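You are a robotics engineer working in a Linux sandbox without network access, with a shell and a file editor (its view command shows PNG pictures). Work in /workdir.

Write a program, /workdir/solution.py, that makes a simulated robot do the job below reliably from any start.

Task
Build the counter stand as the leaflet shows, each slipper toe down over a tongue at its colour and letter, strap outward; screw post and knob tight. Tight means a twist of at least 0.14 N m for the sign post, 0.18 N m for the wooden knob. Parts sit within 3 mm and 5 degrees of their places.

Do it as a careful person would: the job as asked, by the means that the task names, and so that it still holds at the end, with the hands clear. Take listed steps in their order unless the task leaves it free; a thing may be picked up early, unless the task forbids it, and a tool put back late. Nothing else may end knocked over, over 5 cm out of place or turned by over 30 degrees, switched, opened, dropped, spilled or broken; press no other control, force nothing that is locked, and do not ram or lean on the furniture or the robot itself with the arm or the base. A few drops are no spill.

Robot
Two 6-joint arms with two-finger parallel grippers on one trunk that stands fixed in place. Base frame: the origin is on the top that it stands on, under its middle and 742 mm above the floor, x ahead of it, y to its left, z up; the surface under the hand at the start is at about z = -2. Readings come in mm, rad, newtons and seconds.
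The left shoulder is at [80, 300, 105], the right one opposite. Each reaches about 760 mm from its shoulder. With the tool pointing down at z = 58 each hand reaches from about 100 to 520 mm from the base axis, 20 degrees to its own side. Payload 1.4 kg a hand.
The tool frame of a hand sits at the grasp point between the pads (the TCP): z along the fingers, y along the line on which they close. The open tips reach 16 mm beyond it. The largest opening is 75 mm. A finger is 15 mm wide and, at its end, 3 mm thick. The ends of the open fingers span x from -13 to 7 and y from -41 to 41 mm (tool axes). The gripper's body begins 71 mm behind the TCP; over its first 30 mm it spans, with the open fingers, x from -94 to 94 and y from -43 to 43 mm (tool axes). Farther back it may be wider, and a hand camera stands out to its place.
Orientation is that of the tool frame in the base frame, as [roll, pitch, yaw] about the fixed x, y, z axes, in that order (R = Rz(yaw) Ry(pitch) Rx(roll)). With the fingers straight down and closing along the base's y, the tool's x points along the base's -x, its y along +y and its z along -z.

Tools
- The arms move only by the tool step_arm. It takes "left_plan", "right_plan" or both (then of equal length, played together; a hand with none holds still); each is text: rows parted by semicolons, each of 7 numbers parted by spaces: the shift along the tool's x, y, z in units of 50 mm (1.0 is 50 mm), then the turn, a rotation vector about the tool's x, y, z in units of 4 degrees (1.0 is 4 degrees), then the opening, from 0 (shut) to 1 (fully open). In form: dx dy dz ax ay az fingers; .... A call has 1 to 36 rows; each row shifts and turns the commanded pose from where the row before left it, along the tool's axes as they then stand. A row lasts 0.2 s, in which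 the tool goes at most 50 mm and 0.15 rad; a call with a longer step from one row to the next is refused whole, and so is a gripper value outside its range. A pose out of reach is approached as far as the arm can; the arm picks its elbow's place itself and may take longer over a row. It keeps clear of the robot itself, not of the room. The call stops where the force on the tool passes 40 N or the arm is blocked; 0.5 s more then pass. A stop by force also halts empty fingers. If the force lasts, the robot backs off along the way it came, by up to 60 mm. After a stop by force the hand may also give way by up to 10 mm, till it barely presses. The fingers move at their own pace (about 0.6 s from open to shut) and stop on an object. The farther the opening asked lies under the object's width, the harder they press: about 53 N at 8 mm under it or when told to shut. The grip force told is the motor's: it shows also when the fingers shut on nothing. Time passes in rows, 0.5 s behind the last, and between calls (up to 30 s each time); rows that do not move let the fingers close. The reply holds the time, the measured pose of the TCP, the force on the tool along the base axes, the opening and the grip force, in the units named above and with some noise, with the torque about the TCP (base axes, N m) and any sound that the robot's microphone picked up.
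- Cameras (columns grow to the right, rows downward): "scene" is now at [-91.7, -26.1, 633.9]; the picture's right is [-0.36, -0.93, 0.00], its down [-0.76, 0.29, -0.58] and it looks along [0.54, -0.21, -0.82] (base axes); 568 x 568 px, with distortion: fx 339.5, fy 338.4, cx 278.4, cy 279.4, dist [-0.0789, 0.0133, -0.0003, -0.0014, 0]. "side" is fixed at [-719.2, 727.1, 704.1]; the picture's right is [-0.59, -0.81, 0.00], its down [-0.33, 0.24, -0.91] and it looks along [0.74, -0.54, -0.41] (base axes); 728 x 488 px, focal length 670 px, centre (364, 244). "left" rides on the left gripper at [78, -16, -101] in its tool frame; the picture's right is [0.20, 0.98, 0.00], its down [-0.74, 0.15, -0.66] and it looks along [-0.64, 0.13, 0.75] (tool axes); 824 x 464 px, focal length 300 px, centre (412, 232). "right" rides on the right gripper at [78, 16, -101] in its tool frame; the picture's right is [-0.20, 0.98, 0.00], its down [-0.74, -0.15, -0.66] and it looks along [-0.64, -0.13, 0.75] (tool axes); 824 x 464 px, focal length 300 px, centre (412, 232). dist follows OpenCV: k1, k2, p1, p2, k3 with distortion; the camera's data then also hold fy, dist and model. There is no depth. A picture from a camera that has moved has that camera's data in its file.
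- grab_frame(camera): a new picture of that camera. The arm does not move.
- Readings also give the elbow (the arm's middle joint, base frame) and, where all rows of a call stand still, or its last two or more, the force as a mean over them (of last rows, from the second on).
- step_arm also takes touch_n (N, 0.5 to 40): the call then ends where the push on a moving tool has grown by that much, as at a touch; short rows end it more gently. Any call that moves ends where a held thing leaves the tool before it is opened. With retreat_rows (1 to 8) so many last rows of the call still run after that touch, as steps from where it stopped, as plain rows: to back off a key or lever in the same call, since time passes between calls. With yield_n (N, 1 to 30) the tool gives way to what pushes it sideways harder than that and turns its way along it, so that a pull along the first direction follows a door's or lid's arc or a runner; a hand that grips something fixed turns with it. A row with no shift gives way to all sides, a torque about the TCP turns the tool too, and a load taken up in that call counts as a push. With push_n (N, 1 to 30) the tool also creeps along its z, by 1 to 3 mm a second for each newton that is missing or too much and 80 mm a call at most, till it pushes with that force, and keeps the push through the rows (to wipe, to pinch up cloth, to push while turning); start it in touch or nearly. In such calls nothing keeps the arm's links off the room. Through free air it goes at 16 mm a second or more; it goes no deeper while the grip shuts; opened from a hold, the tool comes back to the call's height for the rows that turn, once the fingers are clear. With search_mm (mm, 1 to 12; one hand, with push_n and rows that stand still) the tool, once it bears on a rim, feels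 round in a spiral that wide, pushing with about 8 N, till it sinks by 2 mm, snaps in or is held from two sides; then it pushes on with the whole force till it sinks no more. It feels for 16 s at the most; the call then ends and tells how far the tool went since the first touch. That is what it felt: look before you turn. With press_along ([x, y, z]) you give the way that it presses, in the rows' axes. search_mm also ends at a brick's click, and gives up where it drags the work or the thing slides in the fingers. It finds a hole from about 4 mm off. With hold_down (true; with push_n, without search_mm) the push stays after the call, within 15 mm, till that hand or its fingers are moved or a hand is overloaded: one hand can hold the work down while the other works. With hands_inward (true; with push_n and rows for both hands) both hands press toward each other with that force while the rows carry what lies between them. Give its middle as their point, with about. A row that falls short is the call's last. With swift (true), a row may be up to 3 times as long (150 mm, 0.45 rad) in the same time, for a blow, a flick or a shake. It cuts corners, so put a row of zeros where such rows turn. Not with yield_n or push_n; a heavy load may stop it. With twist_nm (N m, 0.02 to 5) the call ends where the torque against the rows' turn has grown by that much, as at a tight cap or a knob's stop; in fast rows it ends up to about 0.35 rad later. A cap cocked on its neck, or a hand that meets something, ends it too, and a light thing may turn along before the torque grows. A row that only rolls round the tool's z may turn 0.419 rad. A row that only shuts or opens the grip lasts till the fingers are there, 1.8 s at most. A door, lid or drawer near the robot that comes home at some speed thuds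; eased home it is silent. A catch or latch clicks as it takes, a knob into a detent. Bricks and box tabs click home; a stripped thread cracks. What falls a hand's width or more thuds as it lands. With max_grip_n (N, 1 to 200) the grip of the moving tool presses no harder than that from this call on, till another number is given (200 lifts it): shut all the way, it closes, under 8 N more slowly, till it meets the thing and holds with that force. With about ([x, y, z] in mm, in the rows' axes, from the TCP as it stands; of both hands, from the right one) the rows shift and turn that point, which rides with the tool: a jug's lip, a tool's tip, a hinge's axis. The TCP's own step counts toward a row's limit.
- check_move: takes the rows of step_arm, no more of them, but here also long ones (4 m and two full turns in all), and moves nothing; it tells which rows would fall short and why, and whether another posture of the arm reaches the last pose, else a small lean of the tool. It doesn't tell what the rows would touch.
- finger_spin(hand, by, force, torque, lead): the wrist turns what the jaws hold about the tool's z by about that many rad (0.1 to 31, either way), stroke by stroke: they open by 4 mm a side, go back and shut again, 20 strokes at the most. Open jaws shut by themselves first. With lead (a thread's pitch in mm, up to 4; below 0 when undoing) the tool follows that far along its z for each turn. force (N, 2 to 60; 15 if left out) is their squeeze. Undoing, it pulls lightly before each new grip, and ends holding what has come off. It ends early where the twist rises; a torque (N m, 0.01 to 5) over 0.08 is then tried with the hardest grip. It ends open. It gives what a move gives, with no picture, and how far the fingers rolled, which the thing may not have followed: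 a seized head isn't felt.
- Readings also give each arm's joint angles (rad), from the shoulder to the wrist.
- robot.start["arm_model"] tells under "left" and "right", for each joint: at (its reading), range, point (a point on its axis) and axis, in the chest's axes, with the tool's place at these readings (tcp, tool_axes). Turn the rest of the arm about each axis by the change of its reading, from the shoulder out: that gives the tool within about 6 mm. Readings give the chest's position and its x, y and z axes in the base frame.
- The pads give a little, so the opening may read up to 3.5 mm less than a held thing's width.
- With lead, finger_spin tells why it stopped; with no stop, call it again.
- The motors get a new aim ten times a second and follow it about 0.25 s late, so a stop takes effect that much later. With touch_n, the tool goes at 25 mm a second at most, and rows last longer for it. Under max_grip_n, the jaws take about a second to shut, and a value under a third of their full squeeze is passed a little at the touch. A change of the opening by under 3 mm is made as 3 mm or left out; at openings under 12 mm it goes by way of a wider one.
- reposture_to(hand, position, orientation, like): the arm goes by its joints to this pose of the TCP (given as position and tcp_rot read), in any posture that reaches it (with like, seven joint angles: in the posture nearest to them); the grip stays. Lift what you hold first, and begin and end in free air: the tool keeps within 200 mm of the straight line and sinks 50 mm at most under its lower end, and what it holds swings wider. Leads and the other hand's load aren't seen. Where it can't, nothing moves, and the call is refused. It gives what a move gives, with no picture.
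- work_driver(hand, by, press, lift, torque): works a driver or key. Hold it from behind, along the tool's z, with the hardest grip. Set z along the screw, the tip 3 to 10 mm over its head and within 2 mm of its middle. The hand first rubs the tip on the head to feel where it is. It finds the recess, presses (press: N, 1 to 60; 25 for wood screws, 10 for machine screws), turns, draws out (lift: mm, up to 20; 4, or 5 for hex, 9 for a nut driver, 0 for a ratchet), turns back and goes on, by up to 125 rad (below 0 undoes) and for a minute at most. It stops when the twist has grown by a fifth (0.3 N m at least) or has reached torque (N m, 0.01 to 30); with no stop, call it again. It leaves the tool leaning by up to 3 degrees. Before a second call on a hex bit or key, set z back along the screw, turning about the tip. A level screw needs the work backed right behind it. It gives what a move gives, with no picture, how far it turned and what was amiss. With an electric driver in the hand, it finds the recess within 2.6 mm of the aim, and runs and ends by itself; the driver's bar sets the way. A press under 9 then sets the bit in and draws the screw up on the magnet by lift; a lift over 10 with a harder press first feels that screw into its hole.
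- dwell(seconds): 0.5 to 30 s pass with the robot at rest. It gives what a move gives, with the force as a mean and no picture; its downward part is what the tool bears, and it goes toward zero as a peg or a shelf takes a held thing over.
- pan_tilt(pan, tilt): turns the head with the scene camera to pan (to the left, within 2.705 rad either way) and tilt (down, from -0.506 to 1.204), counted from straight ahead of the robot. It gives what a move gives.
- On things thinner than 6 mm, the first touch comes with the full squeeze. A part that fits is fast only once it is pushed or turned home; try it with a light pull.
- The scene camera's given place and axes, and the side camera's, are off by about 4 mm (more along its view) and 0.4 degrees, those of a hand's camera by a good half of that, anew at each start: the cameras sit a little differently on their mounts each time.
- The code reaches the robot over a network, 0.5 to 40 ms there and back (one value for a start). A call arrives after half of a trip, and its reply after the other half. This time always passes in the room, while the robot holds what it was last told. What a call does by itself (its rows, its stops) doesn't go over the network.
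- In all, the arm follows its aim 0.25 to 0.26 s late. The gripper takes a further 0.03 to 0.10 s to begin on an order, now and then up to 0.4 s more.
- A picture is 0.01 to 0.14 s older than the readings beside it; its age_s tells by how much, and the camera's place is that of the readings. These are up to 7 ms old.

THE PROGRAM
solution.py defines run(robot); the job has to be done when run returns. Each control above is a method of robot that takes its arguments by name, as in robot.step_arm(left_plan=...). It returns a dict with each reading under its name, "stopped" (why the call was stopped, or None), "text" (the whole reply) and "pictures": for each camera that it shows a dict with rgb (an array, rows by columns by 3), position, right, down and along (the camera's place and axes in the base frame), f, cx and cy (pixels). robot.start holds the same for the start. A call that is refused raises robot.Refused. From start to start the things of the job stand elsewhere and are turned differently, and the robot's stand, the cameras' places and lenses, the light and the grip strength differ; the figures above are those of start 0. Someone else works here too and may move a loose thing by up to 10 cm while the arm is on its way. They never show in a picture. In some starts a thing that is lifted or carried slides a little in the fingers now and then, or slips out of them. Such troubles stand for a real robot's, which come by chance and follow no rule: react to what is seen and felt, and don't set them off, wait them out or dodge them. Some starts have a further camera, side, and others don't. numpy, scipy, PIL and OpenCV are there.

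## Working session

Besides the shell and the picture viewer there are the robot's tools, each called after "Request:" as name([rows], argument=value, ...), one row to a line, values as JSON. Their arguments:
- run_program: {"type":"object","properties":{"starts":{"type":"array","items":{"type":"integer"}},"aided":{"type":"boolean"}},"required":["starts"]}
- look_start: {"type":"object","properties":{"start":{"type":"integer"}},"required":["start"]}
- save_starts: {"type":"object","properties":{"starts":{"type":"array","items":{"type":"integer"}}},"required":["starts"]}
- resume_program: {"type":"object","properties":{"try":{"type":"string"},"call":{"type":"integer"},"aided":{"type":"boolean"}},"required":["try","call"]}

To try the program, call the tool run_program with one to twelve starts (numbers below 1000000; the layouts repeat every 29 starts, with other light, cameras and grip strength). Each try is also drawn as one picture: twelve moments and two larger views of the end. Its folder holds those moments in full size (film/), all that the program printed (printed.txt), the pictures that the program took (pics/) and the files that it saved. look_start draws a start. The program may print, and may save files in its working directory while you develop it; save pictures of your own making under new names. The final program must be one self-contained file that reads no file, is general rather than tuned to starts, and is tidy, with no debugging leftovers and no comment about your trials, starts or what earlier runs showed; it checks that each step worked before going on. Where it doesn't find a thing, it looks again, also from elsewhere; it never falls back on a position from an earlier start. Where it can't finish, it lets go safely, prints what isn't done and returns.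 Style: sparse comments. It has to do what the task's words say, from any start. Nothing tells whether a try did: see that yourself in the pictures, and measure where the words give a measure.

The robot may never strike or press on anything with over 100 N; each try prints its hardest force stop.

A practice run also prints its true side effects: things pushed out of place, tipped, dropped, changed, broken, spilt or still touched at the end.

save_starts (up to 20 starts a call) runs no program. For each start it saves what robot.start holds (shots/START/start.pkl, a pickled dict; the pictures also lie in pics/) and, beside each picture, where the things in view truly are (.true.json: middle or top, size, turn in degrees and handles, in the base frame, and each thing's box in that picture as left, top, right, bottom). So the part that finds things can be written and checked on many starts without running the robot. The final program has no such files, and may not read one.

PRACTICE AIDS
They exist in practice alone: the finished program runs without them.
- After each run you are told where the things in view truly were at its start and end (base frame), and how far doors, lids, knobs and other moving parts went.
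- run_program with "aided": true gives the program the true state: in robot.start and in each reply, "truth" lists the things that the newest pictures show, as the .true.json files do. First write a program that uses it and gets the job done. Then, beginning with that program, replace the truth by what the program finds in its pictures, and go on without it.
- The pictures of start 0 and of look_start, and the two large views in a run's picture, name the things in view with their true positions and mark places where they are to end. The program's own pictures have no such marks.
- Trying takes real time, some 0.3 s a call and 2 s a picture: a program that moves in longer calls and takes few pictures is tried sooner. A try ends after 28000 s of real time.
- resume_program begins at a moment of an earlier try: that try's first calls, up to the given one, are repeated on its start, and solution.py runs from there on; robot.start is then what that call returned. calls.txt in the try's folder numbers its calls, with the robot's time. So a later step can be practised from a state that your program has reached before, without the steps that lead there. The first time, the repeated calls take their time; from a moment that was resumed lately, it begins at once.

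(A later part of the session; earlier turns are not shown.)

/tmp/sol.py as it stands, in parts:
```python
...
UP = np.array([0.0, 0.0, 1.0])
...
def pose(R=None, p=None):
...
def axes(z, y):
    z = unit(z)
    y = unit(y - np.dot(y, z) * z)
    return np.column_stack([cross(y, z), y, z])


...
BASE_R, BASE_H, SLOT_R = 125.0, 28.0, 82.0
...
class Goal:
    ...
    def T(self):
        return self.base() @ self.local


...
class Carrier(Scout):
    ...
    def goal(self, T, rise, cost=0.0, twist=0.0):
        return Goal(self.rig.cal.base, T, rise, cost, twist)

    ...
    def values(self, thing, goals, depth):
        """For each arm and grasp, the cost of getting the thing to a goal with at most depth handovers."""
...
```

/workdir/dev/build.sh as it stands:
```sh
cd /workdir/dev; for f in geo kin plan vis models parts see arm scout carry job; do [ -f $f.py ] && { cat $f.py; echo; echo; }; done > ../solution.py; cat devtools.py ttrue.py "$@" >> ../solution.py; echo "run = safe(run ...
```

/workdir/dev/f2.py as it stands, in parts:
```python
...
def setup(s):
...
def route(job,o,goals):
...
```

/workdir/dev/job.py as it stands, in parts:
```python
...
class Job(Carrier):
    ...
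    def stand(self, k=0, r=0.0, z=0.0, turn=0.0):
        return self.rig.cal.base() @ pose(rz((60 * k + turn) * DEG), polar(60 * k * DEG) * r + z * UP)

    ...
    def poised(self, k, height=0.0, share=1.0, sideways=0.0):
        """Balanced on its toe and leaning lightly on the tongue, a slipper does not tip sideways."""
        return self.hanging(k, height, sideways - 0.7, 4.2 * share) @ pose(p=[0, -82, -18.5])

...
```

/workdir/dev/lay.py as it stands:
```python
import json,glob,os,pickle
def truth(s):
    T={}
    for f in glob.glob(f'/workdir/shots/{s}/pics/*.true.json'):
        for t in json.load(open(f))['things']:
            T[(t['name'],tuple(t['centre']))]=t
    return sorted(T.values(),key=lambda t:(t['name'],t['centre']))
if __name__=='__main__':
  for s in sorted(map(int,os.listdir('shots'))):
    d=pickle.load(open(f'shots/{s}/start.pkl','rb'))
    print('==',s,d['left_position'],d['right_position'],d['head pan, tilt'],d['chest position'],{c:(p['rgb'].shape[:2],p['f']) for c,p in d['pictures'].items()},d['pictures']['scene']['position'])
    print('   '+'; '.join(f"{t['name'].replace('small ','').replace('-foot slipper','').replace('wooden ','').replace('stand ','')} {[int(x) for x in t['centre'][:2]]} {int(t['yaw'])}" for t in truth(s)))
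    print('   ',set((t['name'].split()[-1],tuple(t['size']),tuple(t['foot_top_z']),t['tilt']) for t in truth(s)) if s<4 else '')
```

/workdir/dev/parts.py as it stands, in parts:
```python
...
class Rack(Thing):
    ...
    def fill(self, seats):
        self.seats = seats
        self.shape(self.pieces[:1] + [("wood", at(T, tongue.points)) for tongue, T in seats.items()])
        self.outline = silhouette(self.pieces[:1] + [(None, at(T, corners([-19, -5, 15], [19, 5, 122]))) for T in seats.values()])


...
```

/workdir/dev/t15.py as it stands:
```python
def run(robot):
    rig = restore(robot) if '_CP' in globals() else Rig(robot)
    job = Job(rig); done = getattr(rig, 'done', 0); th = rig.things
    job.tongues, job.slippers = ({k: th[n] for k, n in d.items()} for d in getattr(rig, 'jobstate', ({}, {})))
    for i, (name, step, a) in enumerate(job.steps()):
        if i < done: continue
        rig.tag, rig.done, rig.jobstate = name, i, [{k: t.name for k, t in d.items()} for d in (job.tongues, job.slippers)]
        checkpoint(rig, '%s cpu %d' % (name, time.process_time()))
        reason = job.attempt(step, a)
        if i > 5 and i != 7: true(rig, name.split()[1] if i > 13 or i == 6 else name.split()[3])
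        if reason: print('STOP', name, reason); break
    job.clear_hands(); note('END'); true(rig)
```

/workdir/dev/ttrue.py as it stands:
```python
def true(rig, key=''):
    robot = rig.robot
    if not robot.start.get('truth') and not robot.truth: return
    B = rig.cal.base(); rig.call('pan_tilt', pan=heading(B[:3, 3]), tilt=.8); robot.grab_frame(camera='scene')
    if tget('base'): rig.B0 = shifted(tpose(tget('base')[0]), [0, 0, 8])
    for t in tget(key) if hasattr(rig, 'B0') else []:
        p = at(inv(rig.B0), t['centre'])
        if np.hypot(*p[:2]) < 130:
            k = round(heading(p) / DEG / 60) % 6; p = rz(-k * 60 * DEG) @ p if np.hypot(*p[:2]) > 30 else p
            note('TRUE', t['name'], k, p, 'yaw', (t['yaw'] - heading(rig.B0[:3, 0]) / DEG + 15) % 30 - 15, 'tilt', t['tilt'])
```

```bash
cd /workdir/dev; cat > f8.py <<'EOF'
from f2 import *
s=int(sys.argv[1])
rig,job,nt,val=setup(s); th=rig.things; rack=th['rack']
for k in range(6):
    o=list(rack.seats)[0]; rack.fill({t:T for t,T in rack.seats.items() if t is not o}); o.T=job.stand(k,SLOT_R,-22,90)
order=sorted(range(6), key=lambda k: ((k // 2 + 1) % 3, -job.stand(k, SLOT_R)[0, 3]))
for k in order[:-1]:
    job.slippers[k].mounted=True; job.slippers[k].T=job.poised(k,-2,1.6)
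k=order[-1]; o=job.slippers[k]; upright=pose(axes([1,0,0],-UP))
goals=[job.goal(job.stand(k,62,82+e)@upright,114-e,c) for e,c in ((0,0),(15,1.5),(30,3),(45,4.5),(57,5.7))]
print(k,o.T[:3,3])
v0=job.values(o,goals,0); v1=job.values(o,goals,1)
for a in (0,1):
    i=np.argsort(v0[a])[:8]; print(a,np.isfinite(v0[a]).sum(),[(int(j),int(o.widths[j]),round(float(v0[a][j]),1)) for j in i])
    i=np.argsort(v1[a])[:8]; print(a,'v1',[(int(j),int(o.widths[j]),round(float(v1[a][j]),1)) for j in i])
T0=o.T
for r in range(4):
    o.T=T0; print(route(job,o,goals))
EOF
python3 f8.py 25; sed -n 1,232p parts.py
```

```text
3 [274. 562.  -6.]
0 22 [(476, 18, 0.8), (478, 18, 0.9), (474, 18, 1.8), (480, 18, 2.4), (472, 18, 2.9), (470, 18, 4.3), (468, 18, 6.7), (369, 52, 24.1)]
0 v1 [(476, 18, 0.8), (478, 18, 0.9), (474, 18, 1.8), (480, 18, 2.4), (472, 18, 2.9), (470, 18, 4.3), (468, 18, 6.7), (98, 57, 7.7)]
1 5 [(37, 54, 4.0), (85, 55, 6.7), (35, 54, 6.9), (468, 18, 7.1), (39, 54, 7.5), (472, 18, inf), (473, 18, inf), (474, 18, inf)]
1 v1 [(37, 54, 4.0), (94, 55, 4.3), (96, 55, 4.4), (141, 57, 4.4), (98, 57, 4.4), (139, 57, 4.4), (126, 57, 4.4), (49, 55, 4.4)]
lr[64]l[18]1
lr[64]l[18]2
lr[64]l[18]2
lr[64]l[18]1
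# The loose parts: looks, bulk, and the ways in which a hand can take them.

MAKESHIFT = 20.0  # cost of a grasp that only serves to move a thing to a better spot


def fan(point, closing, first, angles, width, cost=0.0):
    """Grasps at one point, the hand swung round the line on which it closes, with its camera on either side."""
    closing = np.array(closing, float)
    return [(pose(axes(rot(closing * a * DEG) @ first, closing * s), point), width, cost) for a in angles for s in (1, -1)]


def above(G, width, level=0.0, up=UP, most=18):
    """The grasp drawn back till fingers that come from above keep clear of the level."""
    fingers = hand_balls(min(width + 10, 75))[len(PALM_BALLS):]
    low, back = (at(G, fingers[:, :3]) @ up - fingers[:, 3]).min(), up - (G[:3, 1] @ up) * G[:3, 1]
    return shifted(G, np.clip((level + 2 - low) / np.linalg.norm(back), 0, most) * unit(back)) if G[:3, 2] @ up < -0.2 else G


class Thing:
    lift, weight = 16.0, 0.1
    soft, squeeze, give = False, 200, 6
    swings = pad = ()
    rests = [np.eye(4)]
    seats = {}
    spread = [5, 5, 0.8, 0.1, 0.1, 5]
    play = [0.2, 0.2, 2, 0.1, 0.1, 0.1], np.eye(4)
    vagueness = variance([0.1, 0.1, 0.2, 0.1, 0.1, 0.3])

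    def __init__(self, name, colour, pieces, bulk, cloud, grasps):
        self.name, self.colour, self.bulk, self.cloud = name, colour, bulk, cloud
        self.T = self.hand = self.grip = self.source = self.home = None
        self.mounted = self.lost = self.fallen = self.rough = False
        self.glimpses, self.drags, self.cramped = [], 0, 0
        self.shape(pieces)
        if grasps:
            hands = np.array([np.column_stack([at(G, hand_balls(w + 18)[:, :3]), hand_balls(w, 7)[:, 3]]) for G, w, _ in grasps])
            clear = np.min([(solid_distance(s, hands[..., :3]) - hands[..., 3]).min(1) for s in bulk], 0) > 7
            clear |= np.array([cost for _, _, cost in grasps]) >= MAKESHIFT
            self.grasps, self.widths, self.costs = (np.array(a)[clear] for a in zip(*grasps))
            self.misses = np.zeros((2, len(self.grasps)))
            traits = self.grasps[:, 2] if self.swings else self.grasps.reshape(-1, 16)
            self.kinds = np.unique(traits.round(3) + 0.0, return_index=True, return_inverse=True, axis=0)[1:]

    def shape(self, pieces):
        self.pieces = pieces
        self.points = np.vstack([P for _, P in pieces])
        self.middle = (self.points.min(0) + self.points.max(0)) / 2
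        self.outline = silhouette(pieces, min(2.5, np.ptp(self.points, axis=0).max() / 30))

    def squash(self, G, share):
        pass

    def gripped(self, G, width):
        """Fingers that close askew turn a thing square to themselves; gives that move and the width between them."""
        return np.eye(4), width

    def solids(self, T):
        return [(T @ S, half, round_) for S, half, round_ in self.bulk]

    def balls(self, T):
        return np.column_stack([at(T, self.cloud[:, :3]), self.cloud[:, 3]])

    def level_axes(self, T):
        return pose(T[:3, :3].T, self.middle)

    def rising(self):
        return self.T[:3, 2] if self.T[2, 2] > 0.99 else UP

    @property
    def place(self):
        return self.hand.T @ self.grip if self.hand else self.T


class Tongue(Thing):
    lift = 28.0
    pad = [0, 0, 95]
    spread = [2, 2, 0.8, 0.5, 0.5, 1]
    play = [0.3, 0.3, 3, 2, 1, 0.7], pose(p=[0, 0, 11])
    rests = [pose(rx(90 * DEG), 2 * UP)]

    def __init__(self, name):
        a = np.linspace(0, np.pi, 17)
        face = np.vstack([[[-18, 0], [18, 0]], np.column_stack([18 * np.cos(a), 104 + 18 * np.sin(a)])])
        P = np.array([[x, y, z] for x, z in face for y in (-2, 2)])
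        swings, grasps = range(-130, 131, 10), []
        for flat, edge, cost in ((103, 93, 0), (72, 64, 0.4), (28, 24, 1)):
            grasps += fan([0, 0, flat], [0, 1, 0], -UP, swings, 4, cost) + fan([0, 0, edge], [1, 0, 0], -UP, swings, 36, cost)
        for z, up in ((z, np.array([0, s, 0.0])) for z in (28, 90) for s in (1, -1)):
            grasps += [(above(G, 36, -2, up), 36, 4)
                       for G, _, _ in fan([0, 0, z] + 6 * up, [1, 0, 0], -up, range(-70, 71, 10), 36)]
        bulk = [box(pose(p=[0, 0, 52]), [18, 2, 52]), drum(pose(rx(90 * DEG), [0, 0, 104]), 18, -2, 2)]
        cloud = np.vstack([balls([x, 0, 7], [x, 0, 110], 11, 8) for x in (-10, 10)])
        super().__init__(name, "wood", [("wood", P)], bulk, cloud, grasps)


class Slipper(Thing):
    """Origin under the middle of the sole, y toward the toe; the figures are those of a right foot."""

    soft, squeeze, give, weight = True, 6.5, 22, 0.25
    pad, heel = [0, -50, 9], [0, -54, 9]
    rests = [np.eye(4), pose(ry(np.pi) @ rx(-19 * DEG), 44 * UP), pose(ry(np.pi) @ rx(22 * DEG), 48 * UP),
             pose(ry(90 * DEG), 31 * UP), pose(ry(-90 * DEG), 31 * UP)]
    play = [2, 2, 2, 4, 3, 4], pose(p=[0, 65, 15])
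    vagueness = variance([0.3, 0.3, 0.3, 0.3, 0.5, 0.3])
    SOLE = [[-10.2, -81.6], [10.9, -81.3], [22.9, -73.2], [28.2, -58.4], [28.7, -32.1], [30.5, -12.2], [32.9, 8.1],
            [33.6, 27.6], [31.8, 51.1], [24.4, 67.6], [12.6, 78.5], [-3.9, 82.4], [-20, 77.6], [-30.1, 64.2],
            [-32.6, 46.7], [-33.1, 23.7], [-31.2, 4.3], [-28.2, -14.7], [-27.2, -36.6], [-27.2, -60.7], [-21.8, -73.6]]
    FLANK = [[4.9, 0.1, 0.2], [1.7, 3.3, 3.6], [0.9, 8.7, 8.1], [1.3, 15.9, 14.4], [2.4, 18.5, 16.6]]
    ARCHES = [[[-28.8, -5.1, 17.1], [-29, 4.6, 23.8], [-26.5, 4.4, 36.7], [-15.9, 6.8, 46.6], [0.2, 7.1, 48.5],
               [15.5, 7.6, 45.8], [26.9, 5.1, 35.5], [30.3, 2.2, 24.8], [30, -6, 16.8]],
              [[-30.7, 14.2, 15], [-30.3, 14.5, 24.1], [-26.6, 13, 34.7], [0, 12, 40], [25.4, 13.1, 34.1],
               [31.1, 14.3, 24.4], [30.8, 14, 15]],
              [[-31.5, 40, 14.1], [-30.3, 40.2, 21.4], [-25.9, 40.5, 29.4], [-15.1, 40, 33.1], [22.2, 40.2, 28.2],
               [29.8, 40.9, 21.7], [31.1, 40.1, 14.4]],
              [[-27.2, 61.6, 14.9], [-28, 60, 20.2], [-21.4, 59.4, 26.2], [-12.4, 58.8, 28.3], [-2, 57.3, 29.4],
               [7.7, 56.1, 28.9], [18.2, 54.9, 26.4], [26.7, 54.8, 20.5], [25.6, 56.4, 15.5]]]

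    def __init__(self, name, colour):
        grasps = []
        for y, width, cost in ((-58, 54, 0), (-36, 55.5, 0.1), (-16, 57, 0.3), (22, 64, 0.8), (42, 64, 1)):
            grasps += fan([0.4, y, 10], [1, 0, 0], -UP, range(0, 360, 10), width, cost)
        grasps = [(above(G, width), width, cost) for G, width, cost in grasps]
        section = np.vstack([P[np.abs(P[:, 1] - 8) < 10] for _, P in self.model(colour, "R")]) - [0, 8, 19]
        for closing in (ry(a * DEG)[:, 0] for a in range(20, 180, 20)):
            reach = section @ closing
            middle = [0, 8, 19] + closing * (reach.min() + reach.max()) / 2
            swings = [*range(-150, -20, 20), *range(30, 160, 20)]
            grasps += fan(middle, closing, [0, 1, 0], swings, round(np.ptp(reach)), MAKESHIFT + 3)
        for a in range(-100, 101, 10):
            grasps += fan([0, -54, 9.2] - 16 * polar((90 + a) * DEG), UP, [0, 1, 0], [a], 18.4, 0.3)
        bulk = [box(pose(p=[0, -27, 9]), [28, 27, 9]), drum(pose(p=[0, -54, 0]), 27.5, 0, 18.5),
                drum(pose(p=[-1, 51, 0]), 30, 0, 17), box(pose(p=[0, 26, 12]), [32, 28, 12]),
                box(pose(rx(-21 * DEG), [0, 29, 28]), [25, 27, 11])]
        cloud = np.vstack([balls([x, -63, 9], [x, 62, 9], 17, 7) for x in (-13, 13)] + [[[0, 18, 22, 32], [0, 40, 14, 26]]])
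        super().__init__(name, colour, self.model(colour, None), bulk, cloud, grasps)
        self.foot, self.rightness, self.strain = None, 0.0, np.eye(4)

    def wear(self, foot):
        self.foot = foot
        self.shape([(colour, at(self.strain, P)) for colour, P in self.model(self.colour, foot)])

    def squash(self, G, share):
        """The foam narrows as a whole along the line on which the fingers close."""
        self.strain = G @ np.diag([1, share, 1, 1]) @ inv(G)
        self.wear(self.foot)

    @classmethod
    def model(cls, colour, foot):
        edge = smooth(cls.SOLE, True)
        t = np.roll(edge, -1, 0) - np.roll(edge, 1, 0)
        inward = t[:, ::-1] * [-1, 1] / np.linalg.norm(t, axis=1, keepdims=True)
        sole = np.vstack([np.column_stack([edge + inward * d, np.interp(edge[:, 1], [-80, 80], z)]) for d, *z in cls.FLANK])
        y = np.tile(edge[:, 1], len(cls.FLANK))
        strap = np.vstack([smooth(a, False) for a in cls.ARCHES])
        pieces = [P - [0.2, 0, 0] for P in (sole[y < -4], sole[y > -16], strap)]
        if not foot:
            pieces = [P + np.outer(np.interp(P[:, 1], [35, 60, 82], [0, 1.6, 4]), [1, 0, 0]) for P in pieces]
        return [(colour, P * [-1 if foot == "L" else 1, 1, 1]) for P in pieces]


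def round_grasps(heights, swings, width, turns=24):
    return [g for z, cost in heights for a in np.arange(turns) * 2 * np.pi / turns
            for g in fan([0, 0, z], polar(a), -UP, swings, width, cost)]


class Post(Thing):
    lift, weight = 26.0, 1.0
    swings = (45, 60, 75, 90)
    rests = [pose(p=14 * UP), np.eye(4), pose(rx(90 * DEG), 12.5 * UP)]

    def __init__(self):
        pieces = [("wood", lathe([(12.5, 14), (12.5, 190)]))]
        bulk = [drum(pose(), 12.5, 0, 190), drum(pose(), 4, 190, 251)]
        cloud = np.vstack([balls([0, 0, 8], [0, 0, 184], 15, 12), balls([0, 0, 203], [0, 0, 247], 7, 5)])
        super().__init__("post", "wood", pieces, bulk, cloud, round_grasps([(174, 0), (100, 1), (40, 2.5)], self.swings, 25))


class Sign(Thing):
    weight = 0.5
    play = [0.5, 0.5, 3, 0.5, 0.5, 4], np.eye(4)
    rests = [np.eye(4), pose(rx(90 * DEG), 10 * UP), pose(ry(90 * DEG), 60 * UP)]

    def __init__(self):
        grasps = []
        for x in (-40, 0, 40):
            grasps += fan([x, 0, 34], [0, 1, 0], -UP, range(-180, 180, 10), 20, abs(x) / 80)
            grasps += fan([x, 0, 25], UP, [0, 1, 0], range(0, 360, 15), 50, 1)
            for up in (np.array([0, s, 0.0]) for s in (1, -1)):
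                grasps += [(above(G, 50, -10, up), 50, 1.5) for G, _, _ in fan([x, 0, 25], UP, -up, range(-70, 71, 10), 50)]
            for skew in (-40, -20, 20, 40):
                grasps += fan([x, 0, 42], polar((90 + skew) * DEG), -UP, range(-70, 71, 20), 20 + abs(skew),
                              MAKESHIFT + abs(skew) / 10)
        cloud = np.vstack([balls([-49, 0, z], [49, 0, z], 17, 6) for z in (12, 38)])
        super().__init__("sign", "pink", [("pink", corners([-60, -10, 0], [60, 10, 50]))],
                         [box(pose(p=[0, 0, 25]), [60, 10, 25])], cloud, grasps)

    def gripped(self, G, width):
        if abs(G[1, 1]) < 0.5:
            return np.eye(4), width
        return pose(rz(np.arctan(-G[0, 1] / G[1, 1])), G[:3, 3]) @ pose(p=-G[:3, 3]), 20


class Knob(Thing):
    swings = (0.1, 15, 30, 38, 45, 52, 60, 75, 90)
    rests = [np.eye(4), pose(rx(np.pi), 28 * UP), pose(rx(75 * DEG), 10.7 * UP), pose(rx(90 * DEG), 16 * UP)]

    def __init__(self):
        head = lathe([(11, 14), (16, 18), (16, 25), (15, 27), (12.5, 28)])
        grasps = [(G @ pose(p=-5 * UP), width, cost) for G, width, cost in round_grasps([(22, 0)], self.swings, 32)]
        super().__init__("knob", "wood", [("wood", head), ("wood", lathe([(11, 0), (11, 15)]))], [drum(pose(), 16, 0, 28)],
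                         np.array([[0, 0, 16, 20.0]]), grasps + round_grasps([(27, 1)], (49, 58, 64), 32))


class Rack(Thing):
    SEATS = [pose(p=[0, y, 5]) for y in range(-100, 101, 40)]

    def __init__(self, tongues):
        super().__init__("rack", "wood", [("wood", corners([-30, -120, 0], [30, 120, 22]))],
                         [box(pose(p=[0, 0, 11]), [30, 120, 11])], balls([0, -100, 11], [0, 100, 11], 30, 3), None)
        self.fill(dict(zip(tongues, self.SEATS)))

    def fill(self, seats):
        self.seats = seats
        self.shape(self.pieces[:1] + [("wood", at(T, tongue.points)) for tongue, T in seats.items()])
        self.outline = silhouette(self.pieces[:1] + [(None, at(T, corners([-19, -5, 15], [19, 5, 122]))) for T in seats.values()])


class Leaflet(Thing):
    def __init__(self):
        board = at(LEAFLET_LEAN, corners([0, -210, 0], [1, 210, 303]))
        bulk = [box(LEAFLET_LEAN @ pose(p=[0, 0, 152]), [4, 213, 154]), box(pose(p=[100, 0, 0]), [100, 213, 4])]
        super().__init__("leaflet", "light", [("light", board)], bulk, None, None)
```

```bash
cd /workdir/dev; sh build.sh t15.py
```

```text
(no output)
```

Request:
run_program(starts=[181,169,172,165,166,191,158,167,170,164,156,160])

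```text
start 181: the program ran to its end; ended at 2424 s after 1226 calls; force stops 0; side effects: none; picture: runs/046_start181/film.png
truly, at the start (base frame, mm): stand base middle [538.0, -187.0, 14.0], turned -83.0 degrees; small orange right-foot slipper middle [389.0, -574.0, 18.0], turned 16.0 degrees; small orange left-foot slipper middle [455.0, 202.0, 18.0], turned 180.0 degrees; small purple right-foot slipper middle [188.0, 226.0, 18.0], turned -26.0 degrees; small purple left-foot slipper middle [548.0, -430.0, 18.0], turned 175.0 degrees; small teal right-foot slipper middle [173.0, -592.0, 18.0], turned -161.0 degrees; small teal left-foot slipper middle [350.0, 182.0, 18.0], turned -161.0 degrees; wooden tongue middle [209.0, 25.0, 60.0], turned -84.0 degrees; wooden tongue middle [243.0, 28.0, 60.0], turned -84.0 degrees; wooden tongue middle [283.0, 33.0, 60.0], turned -84.0 degrees; wooden tongue middle [328.0, 38.0, 60.0], turned -84.0 degrees; wooden tongue middle [368.0, 42.0, 60.0], turned -84.0 degrees; wooden tongue middle [402.0, 46.0, 60.0], turned -84.0 degrees; stand sign middle [219.0, -414.0, 19.0], turned 75.0 degrees; sign post middle [411.0, -403.0, 133.0], turned -74.0 degrees; wooden knob middle [136.0, -214.0, 8.0], turned -134.0 degrees
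truly, at the end (base frame, mm): stand base middle [539.0, -187.0, 14.0], turned -83.0 degrees; small orange right-foot slipper middle [453.0, -147.0, 101.0], turned 65.0 degrees; small orange left-foot slipper middle [462.0, -242.0, 101.0], turned 127.0 degrees; small purple right-foot slipper middle [554.0, -280.0, 100.0], turned -173.0 degrees; small purple left-foot slipper middle [623.0, -231.0, 99.0], turned -113.0 degrees; small teal right-foot slipper middle [621.0, -140.0, 98.0], turned -48.0 degrees; small teal left-foot slipper middle [531.0, -91.0, 101.0], turned 7.0 degrees; wooden tongue middle [549.0, -271.0, 61.0], turned -173.0 degrees; wooden tongue middle [609.0, -138.0, 62.0], turned -53.0 degrees; wooden tongue middle [617.0, -220.0, 61.0], turned -113.0 degrees; wooden tongue middle [529.0, -102.0, 61.0], turned -173.0 degrees; wooden tongue middle [471.0, -237.0, 61.0], turned -53.0 degrees; wooden tongue middle [461.0, -153.0, 61.0], turned -113.0 degrees; stand sign middle [539.0, -186.0, 237.0], turned -84.0 degrees; sign post middle [539.0, -187.0, 147.0], turned -20.0 degrees; wooden knob middle [539.0, -187.0, 276.0], turned 65.0 degrees

start 169: the program ran to its end; ended at 1949 s after 963 calls; force stops 0; side effects: none; picture: runs/046_start169/film.png
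truly, at the start (base frame, mm): stand base middle [393.0, 236.0, 10.0], turned -91.0 degrees; small orange right-foot slipper middle [336.0, -199.0, 14.0], turned -27.0 degrees; small orange left-foot slipper middle [496.0, 606.0, 14.0], turned -174.0 degrees; small purple right-foot slipper middle [124.0, 505.0, 14.0], turned 24.0 degrees; small purple left-foot slipper middle [568.0, -156.0, 14.0], turned 65.0 degrees; small teal right-foot slipper middle [219.0, -149.0, 14.0], turned -6.0 degrees; small teal left-foot slipper middle [285.0, 585.0, 14.0], turned 171.0 degrees; wooden tongue middle [248.0, 453.0, 56.0], turned -101.0 degrees; wooden tongue middle [281.0, 446.0, 56.0], turned -101.0 degrees; wooden tongue middle [320.0, 438.0, 56.0], turned -101.0 degrees; wooden tongue middle [365.0, 429.0, 56.0], turned -101.0 degrees; wooden tongue middle [405.0, 422.0, 56.0], turned -101.0 degrees; wooden tongue middle [438.0, 415.0, 56.0], turned -101.0 degrees; stand sign middle [175.0, 216.0, 15.0], turned -144.0 degrees; sign post middle [616.0, 116.0, 130.0], turned -92.0 degrees; wooden knob middle [238.0, -5.0, 4.0], turned 63.0 degrees
truly, at the end (base frame, mm): stand base middle [393.0, 236.0, 10.0], turned -92.0 degrees; small orange right-foot slipper middle [311.0, 284.0, 97.0], turned 59.0 degrees; small orange left-foot slipper middle [310.0, 190.0, 96.0], turned 118.0 degrees; small purple right-foot slipper middle [391.0, 141.0, 97.0], turned 178.0 degrees; small purple left-foot slipper middle [473.0, 186.0, 96.0], turned -123.0 degrees; small teal right-foot slipper middle [474.0, 285.0, 96.0], turned -60.0 degrees; small teal left-foot slipper middle [401.0, 331.0, 96.0], turned -3.0 degrees; wooden tongue middle [465.0, 192.0, 57.0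], turned -122.0 degrees; wooden tongue middle [396.0, 321.0, 57.0], turned 178.0 degrees; wooden tongue middle [467.0, 277.0, 57.0], turned -62.0 degrees; wooden tongue middle [390.0, 152.0, 57.0], turned 178.0 degrees; wooden tongue middle [320.0, 280.0, 57.0], turned -122.0 degrees; wooden tongue middle [318.0, 196.0, 57.0], turned -62.0 degrees; stand sign middle [393.0, 237.0, 233.0], turned -92.0 degrees; sign post middle [393.0, 236.0, 144.0], turned -65.0 degrees; wooden knob middle [393.0, 236.0, 272.0], turned 172.0 degrees

start 172: the program ran to its end; ended at 2178 s after 1089 calls; force stops 0; side effects: none; picture: runs/046_start172/film.png
truly, at the start (base frame, mm): stand base middle [287.0, 230.0, 16.0], turned 4.0 degrees; small orange right-foot slipper middle [333.0, -131.0, 20.0], turned -1.0 degrees; small orange left-foot slipper middle [412.0, 599.0, 20.0], turned -179.0 degrees; small purple right-foot slipper middle [123.0, 579.0, 20.0], turned 63.0 degrees; small purple left-foot slipper middle [484.0, -36.0, 20.0], turned -41.0 degrees; small teal right-foot slipper middle [163.0, -101.0, 20.0], turned -76.0 degrees; small teal left-foot slipper middle [314.0, 580.0, 20.0], turned -177.0 degrees; wooden tongue middle [163.0, 431.0, 62.0], turned -87.0 degrees; wooden tongue middle [197.0, 432.0, 62.0], turned -87.0 degrees; wooden tongue middle [237.0, 435.0, 62.0], turned -87.0 degrees; wooden tongue middle [283.0, 437.0, 62.0], turned -87.0 degrees; wooden tongue middle [323.0, 439.0, 62.0], turned -87.0 degrees; wooden tongue middle [357.0, 441.0, 62.0], turned -87.0 degrees; stand sign middle [562.0, 280.0, 21.0], turned 152.0 degrees; sign post middle [479.0, 183.0, 136.0], turned -87.0 degrees; wooden knob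 middle [92.0, 31.0, 10.0], turned -179.0 degrees
truly, at the end (base frame, mm): stand base middle [288.0, 230.0, 16.0], turned 4.0 degrees; small orange right-foot slipper middle [241.0, 148.0, 102.0], turned 155.0 degrees; small orange left-foot slipper middle [339.0, 150.0, 103.0], turned -147.0 degrees; small purple right-foot slipper middle [382.0, 229.0, 101.0], turned -83.0 degrees; small purple left-foot slipper middle [316.0, 318.0, 102.0], turned -26.0 degrees; small teal right-foot slipper middle [240.0, 312.0, 102.0], turned 33.0 degrees; small teal left-foot slipper middle [193.0, 233.0, 101.0], turned 93.0 degrees; wooden tongue middle [203.0, 225.0, 64.0], turned -86.0 degrees; wooden tongue middle [240.0, 300.0, 63.0], turned -146.0 degrees; wooden tongue middle [372.0, 235.0, 63.0], turned -86.0 degrees; wooden tongue middle [322.0, 307.0, 64.0], turned 154.0 degrees; wooden tongue middle [250.0, 154.0, 63.0], turned 154.0 degrees; wooden tongue middle [335.0, 160.0, 63.0], turned -146.0 degrees; stand sign middle [288.0, 230.0, 239.0], turned -175.0 degrees; sign post middle [288.0, 230.0, 150.0], turned -10.0 degrees; wooden knob middle [288.0, 230.0, 278.0], turned -21.0 degrees

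start 165: the program ran to its end; ended at 2294 s after 1154 calls; force stops 0; side effects: none; picture: runs/046_start165/film.png
truly, at the start (base frame, mm): stand base middle [279.0, -208.0, 11.0], turned -16.0 degrees; small orange right-foot slipper middle [297.0, -601.0, 15.0], turned -7.0 degrees; small orange left-foot slipper middle [471.0, 128.0, 15.0], turned 167.0 degrees; small purple right-foot slipper middle [230.0, 144.0, 15.0], turned 169.0 degrees; small purple left-foot slipper middle [467.0, -647.0, 15.0], turned 141.0 degrees; small teal right-foot slipper middle [55.0, -567.0, 15.0], turned 63.0 degrees; small teal left-foot slipper middle [338.0, 140.0, 15.0], turned -169.0 degrees; wooden tongue middle [286.0, 1.0, 57.0], turned -99.0 degrees; wooden tongue middle [319.0, -4.0, 57.0], turned -99.0 degrees; wooden tongue middle [359.0, -10.0, 57.0], turned -99.0 degrees; wooden tongue middle [404.0, -17.0, 57.0], turned -99.0 degrees; wooden tongue middle [444.0, -23.0, 57.0], turned -99.0 degrees; wooden tongue middle [477.0, -29.0, 57.0], turned -99.0 degrees; stand sign middle [557.0, -250.0, 16.0], turned 111.0 degrees; sign post middle [486.0, -448.0, 130.0], turned -121.0 degrees; wooden knob middle [140.0, -423.0, 5.0], turned 16.0 degrees
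truly, at the end (base frame, mm): stand base middle [280.0, -208.0, 11.0], turned -16.0 degrees; small orange right-foot slipper middle [216.0, -279.0, 96.0], turned 134.0 degrees; small orange left-foot slipper middle [302.0, -299.0, 97.0], turned -167.0 degrees; small purple right-foot slipper middle [370.0, -236.0, 97.0], turned -106.0 degrees; small purple left-foot slipper middle [348.0, -142.0, 97.0], turned -46.0 degrees; small teal right-foot slipper middle [258.0, -116.0, 97.0], turned 15.0 degrees; small teal left-foot slipper middle [188.0, -183.0, 97.0], turned 73.0 degrees; wooden tongue middle [341.0, -149.0, 58.0], turned -46.0 degrees; wooden tongue middle [299.0, -290.0, 58.0], turned -166.0 degrees; wooden tongue middle [361.0, -231.0, 58.0], turned -106.0 degrees; wooden tongue middle [259.0, -125.0, 58.0], turned -166.0 degrees; wooden tongue middle [198.0, -184.0, 58.0], turned -106.0 degrees; wooden tongue middle [218.0, -266.0, 58.0], turned 134.0 degrees; stand sign middle [279.0, -208.0, 234.0], turned 164.0 degrees; sign post middle [280.0, -208.0, 144.0], turned -64.0 degrees; wooden knob middle [280.0, -208.0, 273.0], turned -30.0 degrees

start 166: the program ran to its end; ended at 1938 s after 960 calls; force stops 0; side effects: none; picture: runs/046_start166/film.png
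truly, at the start (base frame, mm): stand base middle [418.0, 173.0, 12.0], turned -6.0 degrees; small orange right-foot slipper middle [368.0, -118.0, 16.0], turned -4.0 degrees; small orange left-foot slipper middle [520.0, 530.0, 16.0], turned -179.0 degrees; small purple right-foot slipper middle [163.0, 606.0, 16.0], turned 3.0 degrees; small purple left-foot slipper middle [487.0, -205.0, 16.0], turned -4.0 degrees; small teal right-foot slipper middle [220.0, -190.0, 16.0], turned -147.0 degrees; small teal left-foot slipper middle [368.0, 553.0, 16.0], turned 139.0 degrees; wooden tongue middle [302.0, 387.0, 58.0], turned -102.0 degrees; wooden tongue middle [335.0, 380.0, 58.0], turned -102.0 degrees; wooden tongue middle [374.0, 372.0, 58.0], turned -102.0 degrees; wooden tongue middle [419.0, 362.0, 58.0], turned -102.0 degrees; wooden tongue middle [458.0, 354.0, 58.0], turned -102.0 degrees; wooden tongue middle [491.0, 346.0, 58.0], turned -102.0 degrees; stand sign middle [116.0, 148.0, 17.0], turned -163.0 degrees; sign post middle [628.0, 92.0, 131.0], turned -58.0 degrees; wooden knob middle [228.0, 138.0, 6.0], turned -2.0 degrees
truly, at the end (base frame, mm): stand base middle [418.0, 173.0, 12.0], turned -6.0 degrees; small orange right-foot slipper middle [362.0, 96.0, 98.0], turned 144.0 degrees; small orange left-foot slipper middle [455.0, 86.0, 98.0], turned -158.0 degrees; small purple right-foot slipper middle [511.0, 153.0, 96.0], turned -94.0 degrees; small purple left-foot slipper middle [472.0, 250.0, 98.0], turned -37.0 degrees; small teal right-foot slipper middle [378.0, 260.0, 99.0], turned 24.0 degrees; small teal left-foot slipper middle [324.0, 184.0, 98.0], turned 82.0 degrees; wooden tongue middle [502.0, 162.0, 59.0], turned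 -96.0 degrees; wooden tongue middle [451.0, 95.0, 59.0], turned -156.0 degrees; wooden tongue middle [468.0, 241.0, 59.0], turned 144.0 degrees; wooden tongue middle [384.0, 250.0, 59.0], turned -156.0 degrees; wooden tongue middle [333.0, 183.0, 59.0], turned -96.0 degrees; wooden tongue middle [368.0, 104.0, 59.0], turned -36.0 degrees; stand sign middle [418.0, 173.0, 235.0], turned 173.0 degrees; sign post middle [418.0, 173.0, 145.0], turned 114.0 degrees; wooden knob middle [418.0, 173.0, 274.0], turned -24.0 degrees

start 191: the program ran to its end; ended at 2062 s after 1076 calls; force stops 0; side effects: none; picture: runs/046_start191/film.png
truly, at the start (base frame, mm): stand base middle [360.0, 161.0, 17.0], turned -87.0 degrees; small orange right-foot slipper middle [377.0, -216.0, 21.0], turned 1.0 degrees; small orange left-foot slipper middle [425.0, 523.0, 21.0], turned 177.0 degrees; small purple right-foot slipper middle [199.0, 616.0, 21.0], turned -166.0 degrees; small purple left-foot slipper middle [553.0, -189.0, 21.0], turned 83.0 degrees; small teal right-foot slipper middle [225.0, -189.0, 21.0], turned -15.0 degrees; small teal left-foot slipper middle [324.0, 559.0, 21.0], turned 180.0 degrees; wooden tongue middle [215.0, 359.0, 63.0], turned -90.0 degrees; wooden tongue middle [249.0, 360.0, 63.0], turned -90.0 degrees; wooden tongue middle [289.0, 360.0, 63.0], turned -90.0 degrees; wooden tongue middle [335.0, 360.0, 63.0], turned -90.0 degrees; wooden tongue middle [375.0, 361.0, 63.0], turned -90.0 degrees; wooden tongue middle [409.0, 361.0, 63.0], turned -90.0 degrees; stand sign middle [133.0, -37.0, 22.0], turned 38.0 degrees; sign post middle [552.0, -5.0, 137.0], turned -70.0 degrees; wooden knob middle [387.0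, -59.0, 11.0], turned 43.0 degrees
truly, at the end (base frame, mm): stand base middle [360.0, 161.0, 17.0], turned -87.0 degrees; small orange right-foot slipper middle [274.0, 201.0, 104.0], turned 63.0 degrees; small orange left-foot slipper middle [282.0, 108.0, 103.0], turned 122.0 degrees; small purple right-foot slipper middle [361.0, 66.0, 103.0], turned -176.0 degrees; small purple left-foot slipper middle [445.0, 119.0, 104.0], turned -117.0 degrees; small teal right-foot slipper middle [441.0, 211.0, 103.0], turned -56.0 degrees; small teal left-foot slipper middle [358.0, 255.0, 103.0], turned 2.0 degrees; wooden tongue middle [284.0, 199.0, 64.0], turned -117.0 degrees; wooden tongue middle [289.0, 115.0, 64.0], turned -57.0 degrees; wooden tongue middle [436.0, 123.0, 64.0], turned -117.0 degrees; wooden tongue middle [431.0, 207.0, 64.0], turned -57.0 degrees; wooden tongue middle [356.0, 246.0, 64.0], turned -177.0 degrees; wooden tongue middle [364.0, 76.0, 64.0], turned -177.0 degrees; stand sign middle [360.0, 161.0, 240.0], turned 93.0 degrees; sign post middle [360.0, 161.0, 151.0], turned -69.0 degrees; wooden knob middle [360.0, 161.0, 279.0], turned 41.0 degrees

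start 158: the program ran to its end; ended at 2129 s after 1061 calls; force stops 0; side effects: none; picture: runs/046_start158/film.png
truly, at the start (base frame, mm): stand base middle [370.0, 180.0, 11.0], turned -97.0 degrees; small orange right-foot slipper middle [371.0, -195.0, 15.0], turned -9.0 degrees; small orange left-foot slipper middle [471.0, 594.0, 15.0], turned 177.0 degrees; small purple right-foot slipper middle [157.0, 617.0, 15.0], turned -110.0 degrees; small purple left-foot slipper middle [510.0, -179.0, 15.0], turned -29.0 degrees; small teal right-foot slipper middle [212.0, -186.0, 15.0], turned -124.0 degrees; small teal left-foot slipper middle [339.0, 578.0, 15.0], turned 162.0 degrees; wooden tongue middle [281.0, 378.0, 57.0], turned -76.0 degrees; wooden tongue middle [314.0, 386.0, 57.0], turned -76.0 degrees; wooden tongue middle [353.0, 396.0, 57.0], turned -76.0 degrees; wooden tongue middle [397.0, 407.0, 57.0], turned -76.0 degrees; wooden tongue middle [436.0, 416.0, 57.0], turned -76.0 degrees; wooden tongue middle [469.0, 425.0, 57.0], turned -76.0 degrees; stand sign middle [623.0, 139.0, 16.0], turned 90.0 degrees; sign post middle [483.0, -22.0, 131.0], turned -126.0 degrees; wooden knob middle [127.0, 45.0, 5.0], turned -78.0 degrees
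truly, at the end (base frame, mm): stand base middle [369.0, 180.0, 11.0], turned -97.0 degrees; small orange right-foot slipper middle [289.0, 230.0, 97.0], turned 55.0 degrees; small orange left-foot slipper middle [279.0, 151.0, 97.0], turned 112.0 degrees; small purple right-foot slipper middle [362.0, 85.0, 98.0], turned 173.0 degrees; small purple left-foot slipper middle [452.0, 134.0, 95.0], turned -131.0 degrees; small teal right-foot slipper middle [454.0, 224.0, 98.0], turned -67.0 degrees; small teal left-foot slipper middle [383.0, 274.0, 98.0], turned -7.0 degrees; wooden tongue middle [291.0, 148.0, 59.0], turned -67.0 degrees; wooden tongue middle [380.0, 264.0, 58.0], turned 173.0 degrees; wooden tongue middle [447.0, 213.0, 58.0], turned -67.0 degrees; wooden tongue middle [439.0, 132.0, 59.0], turned -127.0 degrees; wooden tongue middle [360.0, 96.0, 58.0], turned 173.0 degrees; wooden tongue middle [301.0, 230.0, 59.0], turned -127.0 degrees; stand sign middle [370.0, 180.0, 234.0], turned 84.0 degrees; sign post middle [369.0, 180.0, 145.0], turned -88.0 degrees; wooden knob middle [369.0, 180.0, 273.0], turned 39.0 degrees

start 167: the program ran to its end; ended at 2015 s after 987 calls; force stops 0; side effects: none; picture: runs/046_start167/film.png
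truly, at the start (base frame, mm): stand base middle [303.0, 133.0, 16.0], turned -82.0 degrees; small orange right-foot slipper middle [349.0, -294.0, 20.0], turned 3.0 degrees; small orange left-foot slipper middle [384.0, 479.0, 20.0], turned -169.0 degrees; small purple right-foot slipper middle [114.0, 534.0, 20.0], turned -118.0 degrees; small purple left-foot slipper middle [573.0, -242.0, 20.0], turned 60.0 degrees; small teal right-foot slipper middle [166.0, -164.0, 20.0], turned -23.0 degrees; small teal left-foot slipper middle [263.0, 482.0, 20.0], turned -178.0 degrees; wooden tongue middle [162.0, 318.0, 62.0], turned -84.0 degrees; wooden tongue middle [196.0, 322.0, 62.0], turned -84.0 degrees; wooden tongue middle [236.0, 327.0, 62.0], turned -84.0 degrees; wooden tongue middle [281.0, 332.0, 62.0], turned -84.0 degrees; wooden tongue middle [321.0, 336.0, 62.0], turned -84.0 degrees; wooden tongue middle [355.0, 340.0, 62.0], turned -84.0 degrees; stand sign middle [518.0, 148.0, 21.0], turned 24.0 degrees; sign post middle [547.0, 1.0, 135.0], turned -117.0 degrees; wooden knob middle [344.0, -145.0, 10.0], turned -27.0 degrees
truly, at the end (base frame, mm): stand base middle [303.0, 133.0, 16.0], turned -82.0 degrees; small orange right-foot slipper middle [215.0, 167.0, 102.0], turned 69.0 degrees; small orange left-foot slipper middle [229.0, 75.0, 102.0], turned 127.0 degrees; small purple right-foot slipper middle [317.0, 39.0, 102.0], turned -171.0 degrees; small purple left-foot slipper middle [390.0, 96.0, 102.0], turned -113.0 degrees; small teal right-foot slipper middle [379.0, 190.0, 102.0], turned -51.0 degrees; small teal left-foot slipper middle [290.0, 226.0, 102.0], turned 8.0 degrees; wooden tongue middle [291.0, 217.0, 63.0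], turned -172.0 degrees; wooden tongue middle [237.0, 80.0, 63.0], turned -52.0 degrees; wooden tongue middle [224.0, 164.0, 63.0], turned 68.0 degrees; wooden tongue middle [382.0, 101.0, 63.0], turned -112.0 degrees; wooden tongue middle [315.0, 49.0, 63.0], turned -172.0 degrees; wooden tongue middle [370.0, 185.0, 63.0], turned -52.0 degrees; stand sign middle [303.0, 133.0, 239.0], turned -80.0 degrees; sign post middle [303.0, 133.0, 149.0], turned -38.0 degrees; wooden knob middle [303.0, 133.0, 278.0], turned -19.0 degrees

start 170: the program ran to its end; ended at 2237 s after 1124 calls; force stops 0; side effects: none; picture: runs/046_start170/film.png
truly, at the start (base frame, mm): stand base middle [374.0, 160.0, 18.0], turned -89.0 degrees; small orange right-foot slipper middle [362.0, -156.0, 22.0], turned -1.0 degrees; small orange left-foot slipper middle [405.0, 552.0, 22.0], turned -170.0 degrees; small purple right-foot slipper middle [72.0, 539.0, 22.0], turned -32.0 degrees; small purple left-foot slipper middle [532.0, -212.0, 22.0], turned 122.0 degrees; small teal right-foot slipper middle [241.0, -238.0, 22.0], turned 11.0 degrees; small teal left-foot slipper middle [274.0, 562.0, 22.0], turned -141.0 degrees; wooden tongue middle [178.0, 335.0, 64.0], turned -73.0 degrees; wooden tongue middle [211.0, 345.0, 64.0], turned -73.0 degrees; wooden tongue middle [249.0, 356.0, 64.0], turned -73.0 degrees; wooden tongue middle [293.0, 369.0, 64.0], turned -73.0 degrees; wooden tongue middle [331.0, 380.0, 64.0], turned -73.0 degrees; wooden tongue middle [364.0, 390.0, 64.0], turned -73.0 degrees; stand sign middle [165.0, 109.0, 23.0], turned 110.0 degrees; sign post middle [452.0, -78.0, 138.0], turned -56.0 degrees; wooden knob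 middle [233.0, -98.0, 12.0], turned -125.0 degrees
truly, at the end (base frame, mm): stand base middle [374.0, 161.0, 18.0], turned -88.0 degrees; small orange right-foot slipper middle [291.0, 208.0, 105.0], turned 61.0 degrees; small orange left-foot slipper middle [292.0, 111.0, 105.0], turned 121.0 degrees; small purple right-foot slipper middle [381.0, 66.0, 104.0], turned -178.0 degrees; small purple left-foot slipper middle [452.0, 107.0, 103.0], turned -119.0 degrees; small teal right-foot slipper middle [455.0, 210.0, 105.0], turned -59.0 degrees; small teal left-foot slipper middle [357.0, 249.0, 105.0], turned 1.0 degrees; wooden tongue middle [301.0, 117.0, 65.0], turned -58.0 degrees; wooden tongue middle [299.0, 201.0, 65.0], turned -118.0 degrees; wooden tongue middle [368.0, 245.0, 66.0], turned 2.0 degrees; wooden tongue middle [448.0, 119.0, 66.0], turned -118.0 degrees; wooden tongue middle [446.0, 205.0, 65.0], turned -58.0 degrees; wooden tongue middle [376.0, 76.0, 65.0], turned -178.0 degrees; stand sign middle [374.0, 160.0, 241.0], turned -88.0 degrees; sign post middle [374.0, 161.0, 152.0], turned -24.0 degrees; wooden knob middle [374.0, 161.0, 280.0], turned -55.0 degrees

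start 164: the program ran to its end; ended at 1993 s after 993 calls; force stops 0; side effects: none; picture: runs/046_start164/film.png
truly, at the start (base frame, mm): stand base middle [408.0, 137.0, 12.0], turned -85.0 degrees; small orange right-foot slipper middle [370.0, -202.0, 16.0], turned 4.0 degrees; small orange left-foot slipper middle [449.0, 531.0, 16.0], turned 179.0 degrees; small purple right-foot slipper middle [140.0, 550.0, 16.0], turned 171.0 degrees; small purple left-foot slipper middle [566.0, -258.0, 16.0], turned -173.0 degrees; small teal right-foot slipper middle [156.0, -282.0, 16.0], turned 6.0 degrees; small teal left-foot slipper middle [295.0, 517.0, 16.0], turned -179.0 degrees; wooden tongue middle [223.0, 372.0, 58.0], turned -106.0 degrees; wooden tongue middle [256.0, 363.0, 58.0], turned -106.0 degrees; wooden tongue middle [294.0, 352.0, 58.0], turned -106.0 degrees; wooden tongue middle [338.0, 340.0, 58.0], turned -106.0 degrees; wooden tongue middle [377.0, 329.0, 58.0], turned -106.0 degrees; wooden tongue middle [410.0, 320.0, 58.0], turned -106.0 degrees; stand sign middle [164.0, -31.0, 17.0], turned -64.0 degrees; sign post middle [540.0, -63.0, 131.0], turned -123.0 degrees; wooden knob middle [184.0, 221.0, 6.0], turned -33.0 degrees
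truly, at the end (base frame, mm): stand base middle [408.0, 137.0, 12.0], turned -85.0 degrees; small orange right-foot slipper middle [321.0, 176.0, 99.0], turned 65.0 degrees; small orange left-foot slipper middle [327.0, 86.0, 99.0], turned 125.0 degrees; small purple right-foot slipper middle [416.0, 43.0, 98.0], turned -175.0 degrees; small purple left-foot slipper middle [494.0, 97.0, 98.0], turned -116.0 degrees; small teal right-foot slipper middle [482.0, 196.0, 98.0], turned -54.0 degrees; small teal left-foot slipper middle [403.0, 232.0, 98.0], turned 5.0 degrees; wooden tongue middle [331.0, 173.0, 59.0], turned -115.0 degrees; wooden tongue middle [477.0, 186.0, 59.0], turned -55.0 degrees; wooden tongue middle [484.0, 101.0, 59.0], turned -115.0 degrees; wooden tongue middle [338.0, 89.0, 59.0], turned 125.0 degrees; wooden tongue middle [415.0, 53.0, 59.0], turned -175.0 degrees; wooden tongue middle [402.0, 222.0, 59.0], turned -175.0 degrees; stand sign middle [408.0, 137.0, 235.0], turned -84.0 degrees; sign post middle [408.0, 137.0, 146.0], turned -91.0 degrees; wooden knob middle [408.0, 137.0, 274.0], turned -22.0 degrees

start 156: the program ran to its end; ended at 1928 s after 954 calls; force stops 0; side effects: none; picture: runs/046_start156/film.png
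truly, at the start (base frame, mm): stand base middle [362.0, -169.0, 10.0], turned -88.0 degrees; small orange right-foot slipper middle [436.0, -578.0, 14.0], turned -18.0 degrees; small orange left-foot slipper middle [436.0, 260.0, 14.0], turned -176.0 degrees; small purple right-foot slipper middle [173.0, 191.0, 14.0], turned -85.0 degrees; small purple left-foot slipper middle [677.0, -422.0, 14.0], turned -179.0 degrees; small teal right-foot slipper middle [142.0, -592.0, 14.0], turned 12.0 degrees; small teal left-foot slipper middle [335.0, 255.0, 14.0], turned 171.0 degrees; wooden tongue middle [257.0, 55.0, 57.0], turned -97.0 degrees; wooden tongue middle [291.0, 51.0, 57.0], turned -97.0 degrees; wooden tongue middle [331.0, 45.0, 57.0], turned -97.0 degrees; wooden tongue middle [376.0, 39.0, 57.0], turned -97.0 degrees; wooden tongue middle [416.0, 34.0, 57.0], turned -97.0 degrees; wooden tongue middle [450.0, 30.0, 57.0], turned -97.0 degrees; stand sign middle [159.0, -89.0, 15.0], turned 98.0 degrees; sign post middle [568.0, -232.0, 130.0], turned -48.0 degrees; wooden knob middle [339.0, -340.0, 4.0], turned 118.0 degrees
truly, at the end (base frame, mm): stand base middle [362.0, -169.0, 10.0], turned -88.0 degrees; small orange right-foot slipper middle [278.0, -125.0, 96.0], turned 62.0 degrees; small orange left-foot slipper middle [280.0, -217.0, 97.0], turned 121.0 degrees; small purple right-foot slipper middle [368.0, -263.0, 96.0], turned -178.0 degrees; small purple left-foot slipper middle [448.0, -207.0, 96.0], turned -120.0 degrees; small teal right-foot slipper middle [442.0, -118.0, 96.0], turned -58.0 degrees; small teal left-foot slipper middle [360.0, -73.0, 97.0], turned 2.0 degrees; wooden tongue middle [365.0, -253.0, 58.0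], turned -178.0 degrees; wooden tongue middle [359.0, -84.0, 58.0], turned -178.0 degrees; wooden tongue middle [437.0, -208.0, 58.0], turned -118.0 degrees; wooden tongue middle [433.0, -124.0, 58.0], turned -58.0 degrees; wooden tongue middle [287.0, -130.0, 58.0], turned -118.0 degrees; wooden tongue middle [290.0, -214.0, 58.0], turned -58.0 degrees; stand sign middle [362.0, -169.0, 233.0], turned 92.0 degrees; sign post middle [362.0, -169.0, 144.0], turned -1.0 degrees; wooden knob middle [362.0, -169.0, 272.0], turned 124.0 degrees

start 160: the program ran to its end; ended at 2087 s after 1033 calls; force stops 0; side effects: none; picture: runs/046_start160/film.png
truly, at the start (base frame, mm): stand base middle [522.0, 144.0, 15.0], turned 179.0 degrees; small orange right-foot slipper middle [352.0, -215.0, 19.0], turned 18.0 degrees; small orange left-foot slipper middle [414.0, 535.0, 19.0], turned 177.0 degrees; small purple right-foot slipper middle [79.0, 501.0, 19.0], turned 110.0 degrees; small purple left-foot slipper middle [623.0, -190.0, 19.0], turned -173.0 degrees; small teal right-foot slipper middle [157.0, -82.0, 19.0], turned -164.0 degrees; small teal left-foot slipper middle [290.0, 516.0, 19.0], turned 174.0 degrees; wooden tongue middle [189.0, 361.0, 61.0], turned -96.0 degrees; wooden tongue middle [223.0, 357.0, 61.0], turned -96.0 degrees; wooden tongue middle [263.0, 353.0, 61.0], turned -96.0 degrees; wooden tongue middle [308.0, 348.0, 61.0], turned -96.0 degrees; wooden tongue middle [348.0, 343.0, 61.0], turned -96.0 degrees; wooden tongue middle [382.0, 339.0, 61.0], turned -96.0 degrees; stand sign middle [305.0, 84.0, 20.0], turned -65.0 degrees; sign post middle [444.0, -57.0, 135.0], turned -73.0 degrees; wooden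 knob middle [252.0, 199.0, 9.0], turned -147.0 degrees
truly, at the end (base frame, mm): stand base middle [522.0, 144.0, 15.0], turned 179.0 degrees; small orange right-foot slipper middle [571.0, 225.0, 101.0], turned -30.0 degrees; small orange left-foot slipper middle [476.0, 227.0, 101.0], turned 29.0 degrees; small purple right-foot slipper middle [428.0, 141.0, 101.0], turned 90.0 degrees; small purple left-foot slipper middle [476.0, 62.0, 101.0], turned 149.0 degrees; small teal right-foot slipper middle [569.0, 62.0, 101.0], turned -151.0 degrees; small teal left-foot slipper middle [617.0, 150.0, 101.0], turned -91.0 degrees; wooden tongue middle [438.0, 145.0, 62.0], turned 89.0 degrees; wooden tongue middle [564.0, 71.0, 62.0], turned -151.0 degrees; wooden tongue middle [566.0, 217.0, 62.0], turned 149.0 degrees; wooden tongue middle [607.0, 144.0, 62.0], turned 89.0 degrees; wooden tongue middle [481.0, 218.0, 62.0], turned -151.0 degrees; wooden tongue middle [480.0, 71.0, 62.0], turned 149.0 degrees; stand sign middle [522.0, 144.0, 238.0], turned 1.0 degrees; sign post middle [522.0, 144.0, 149.0], turned 2.0 degrees; wooden knob middle [522.0, 144.0, 277.0], turned 153.0 degrees
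```

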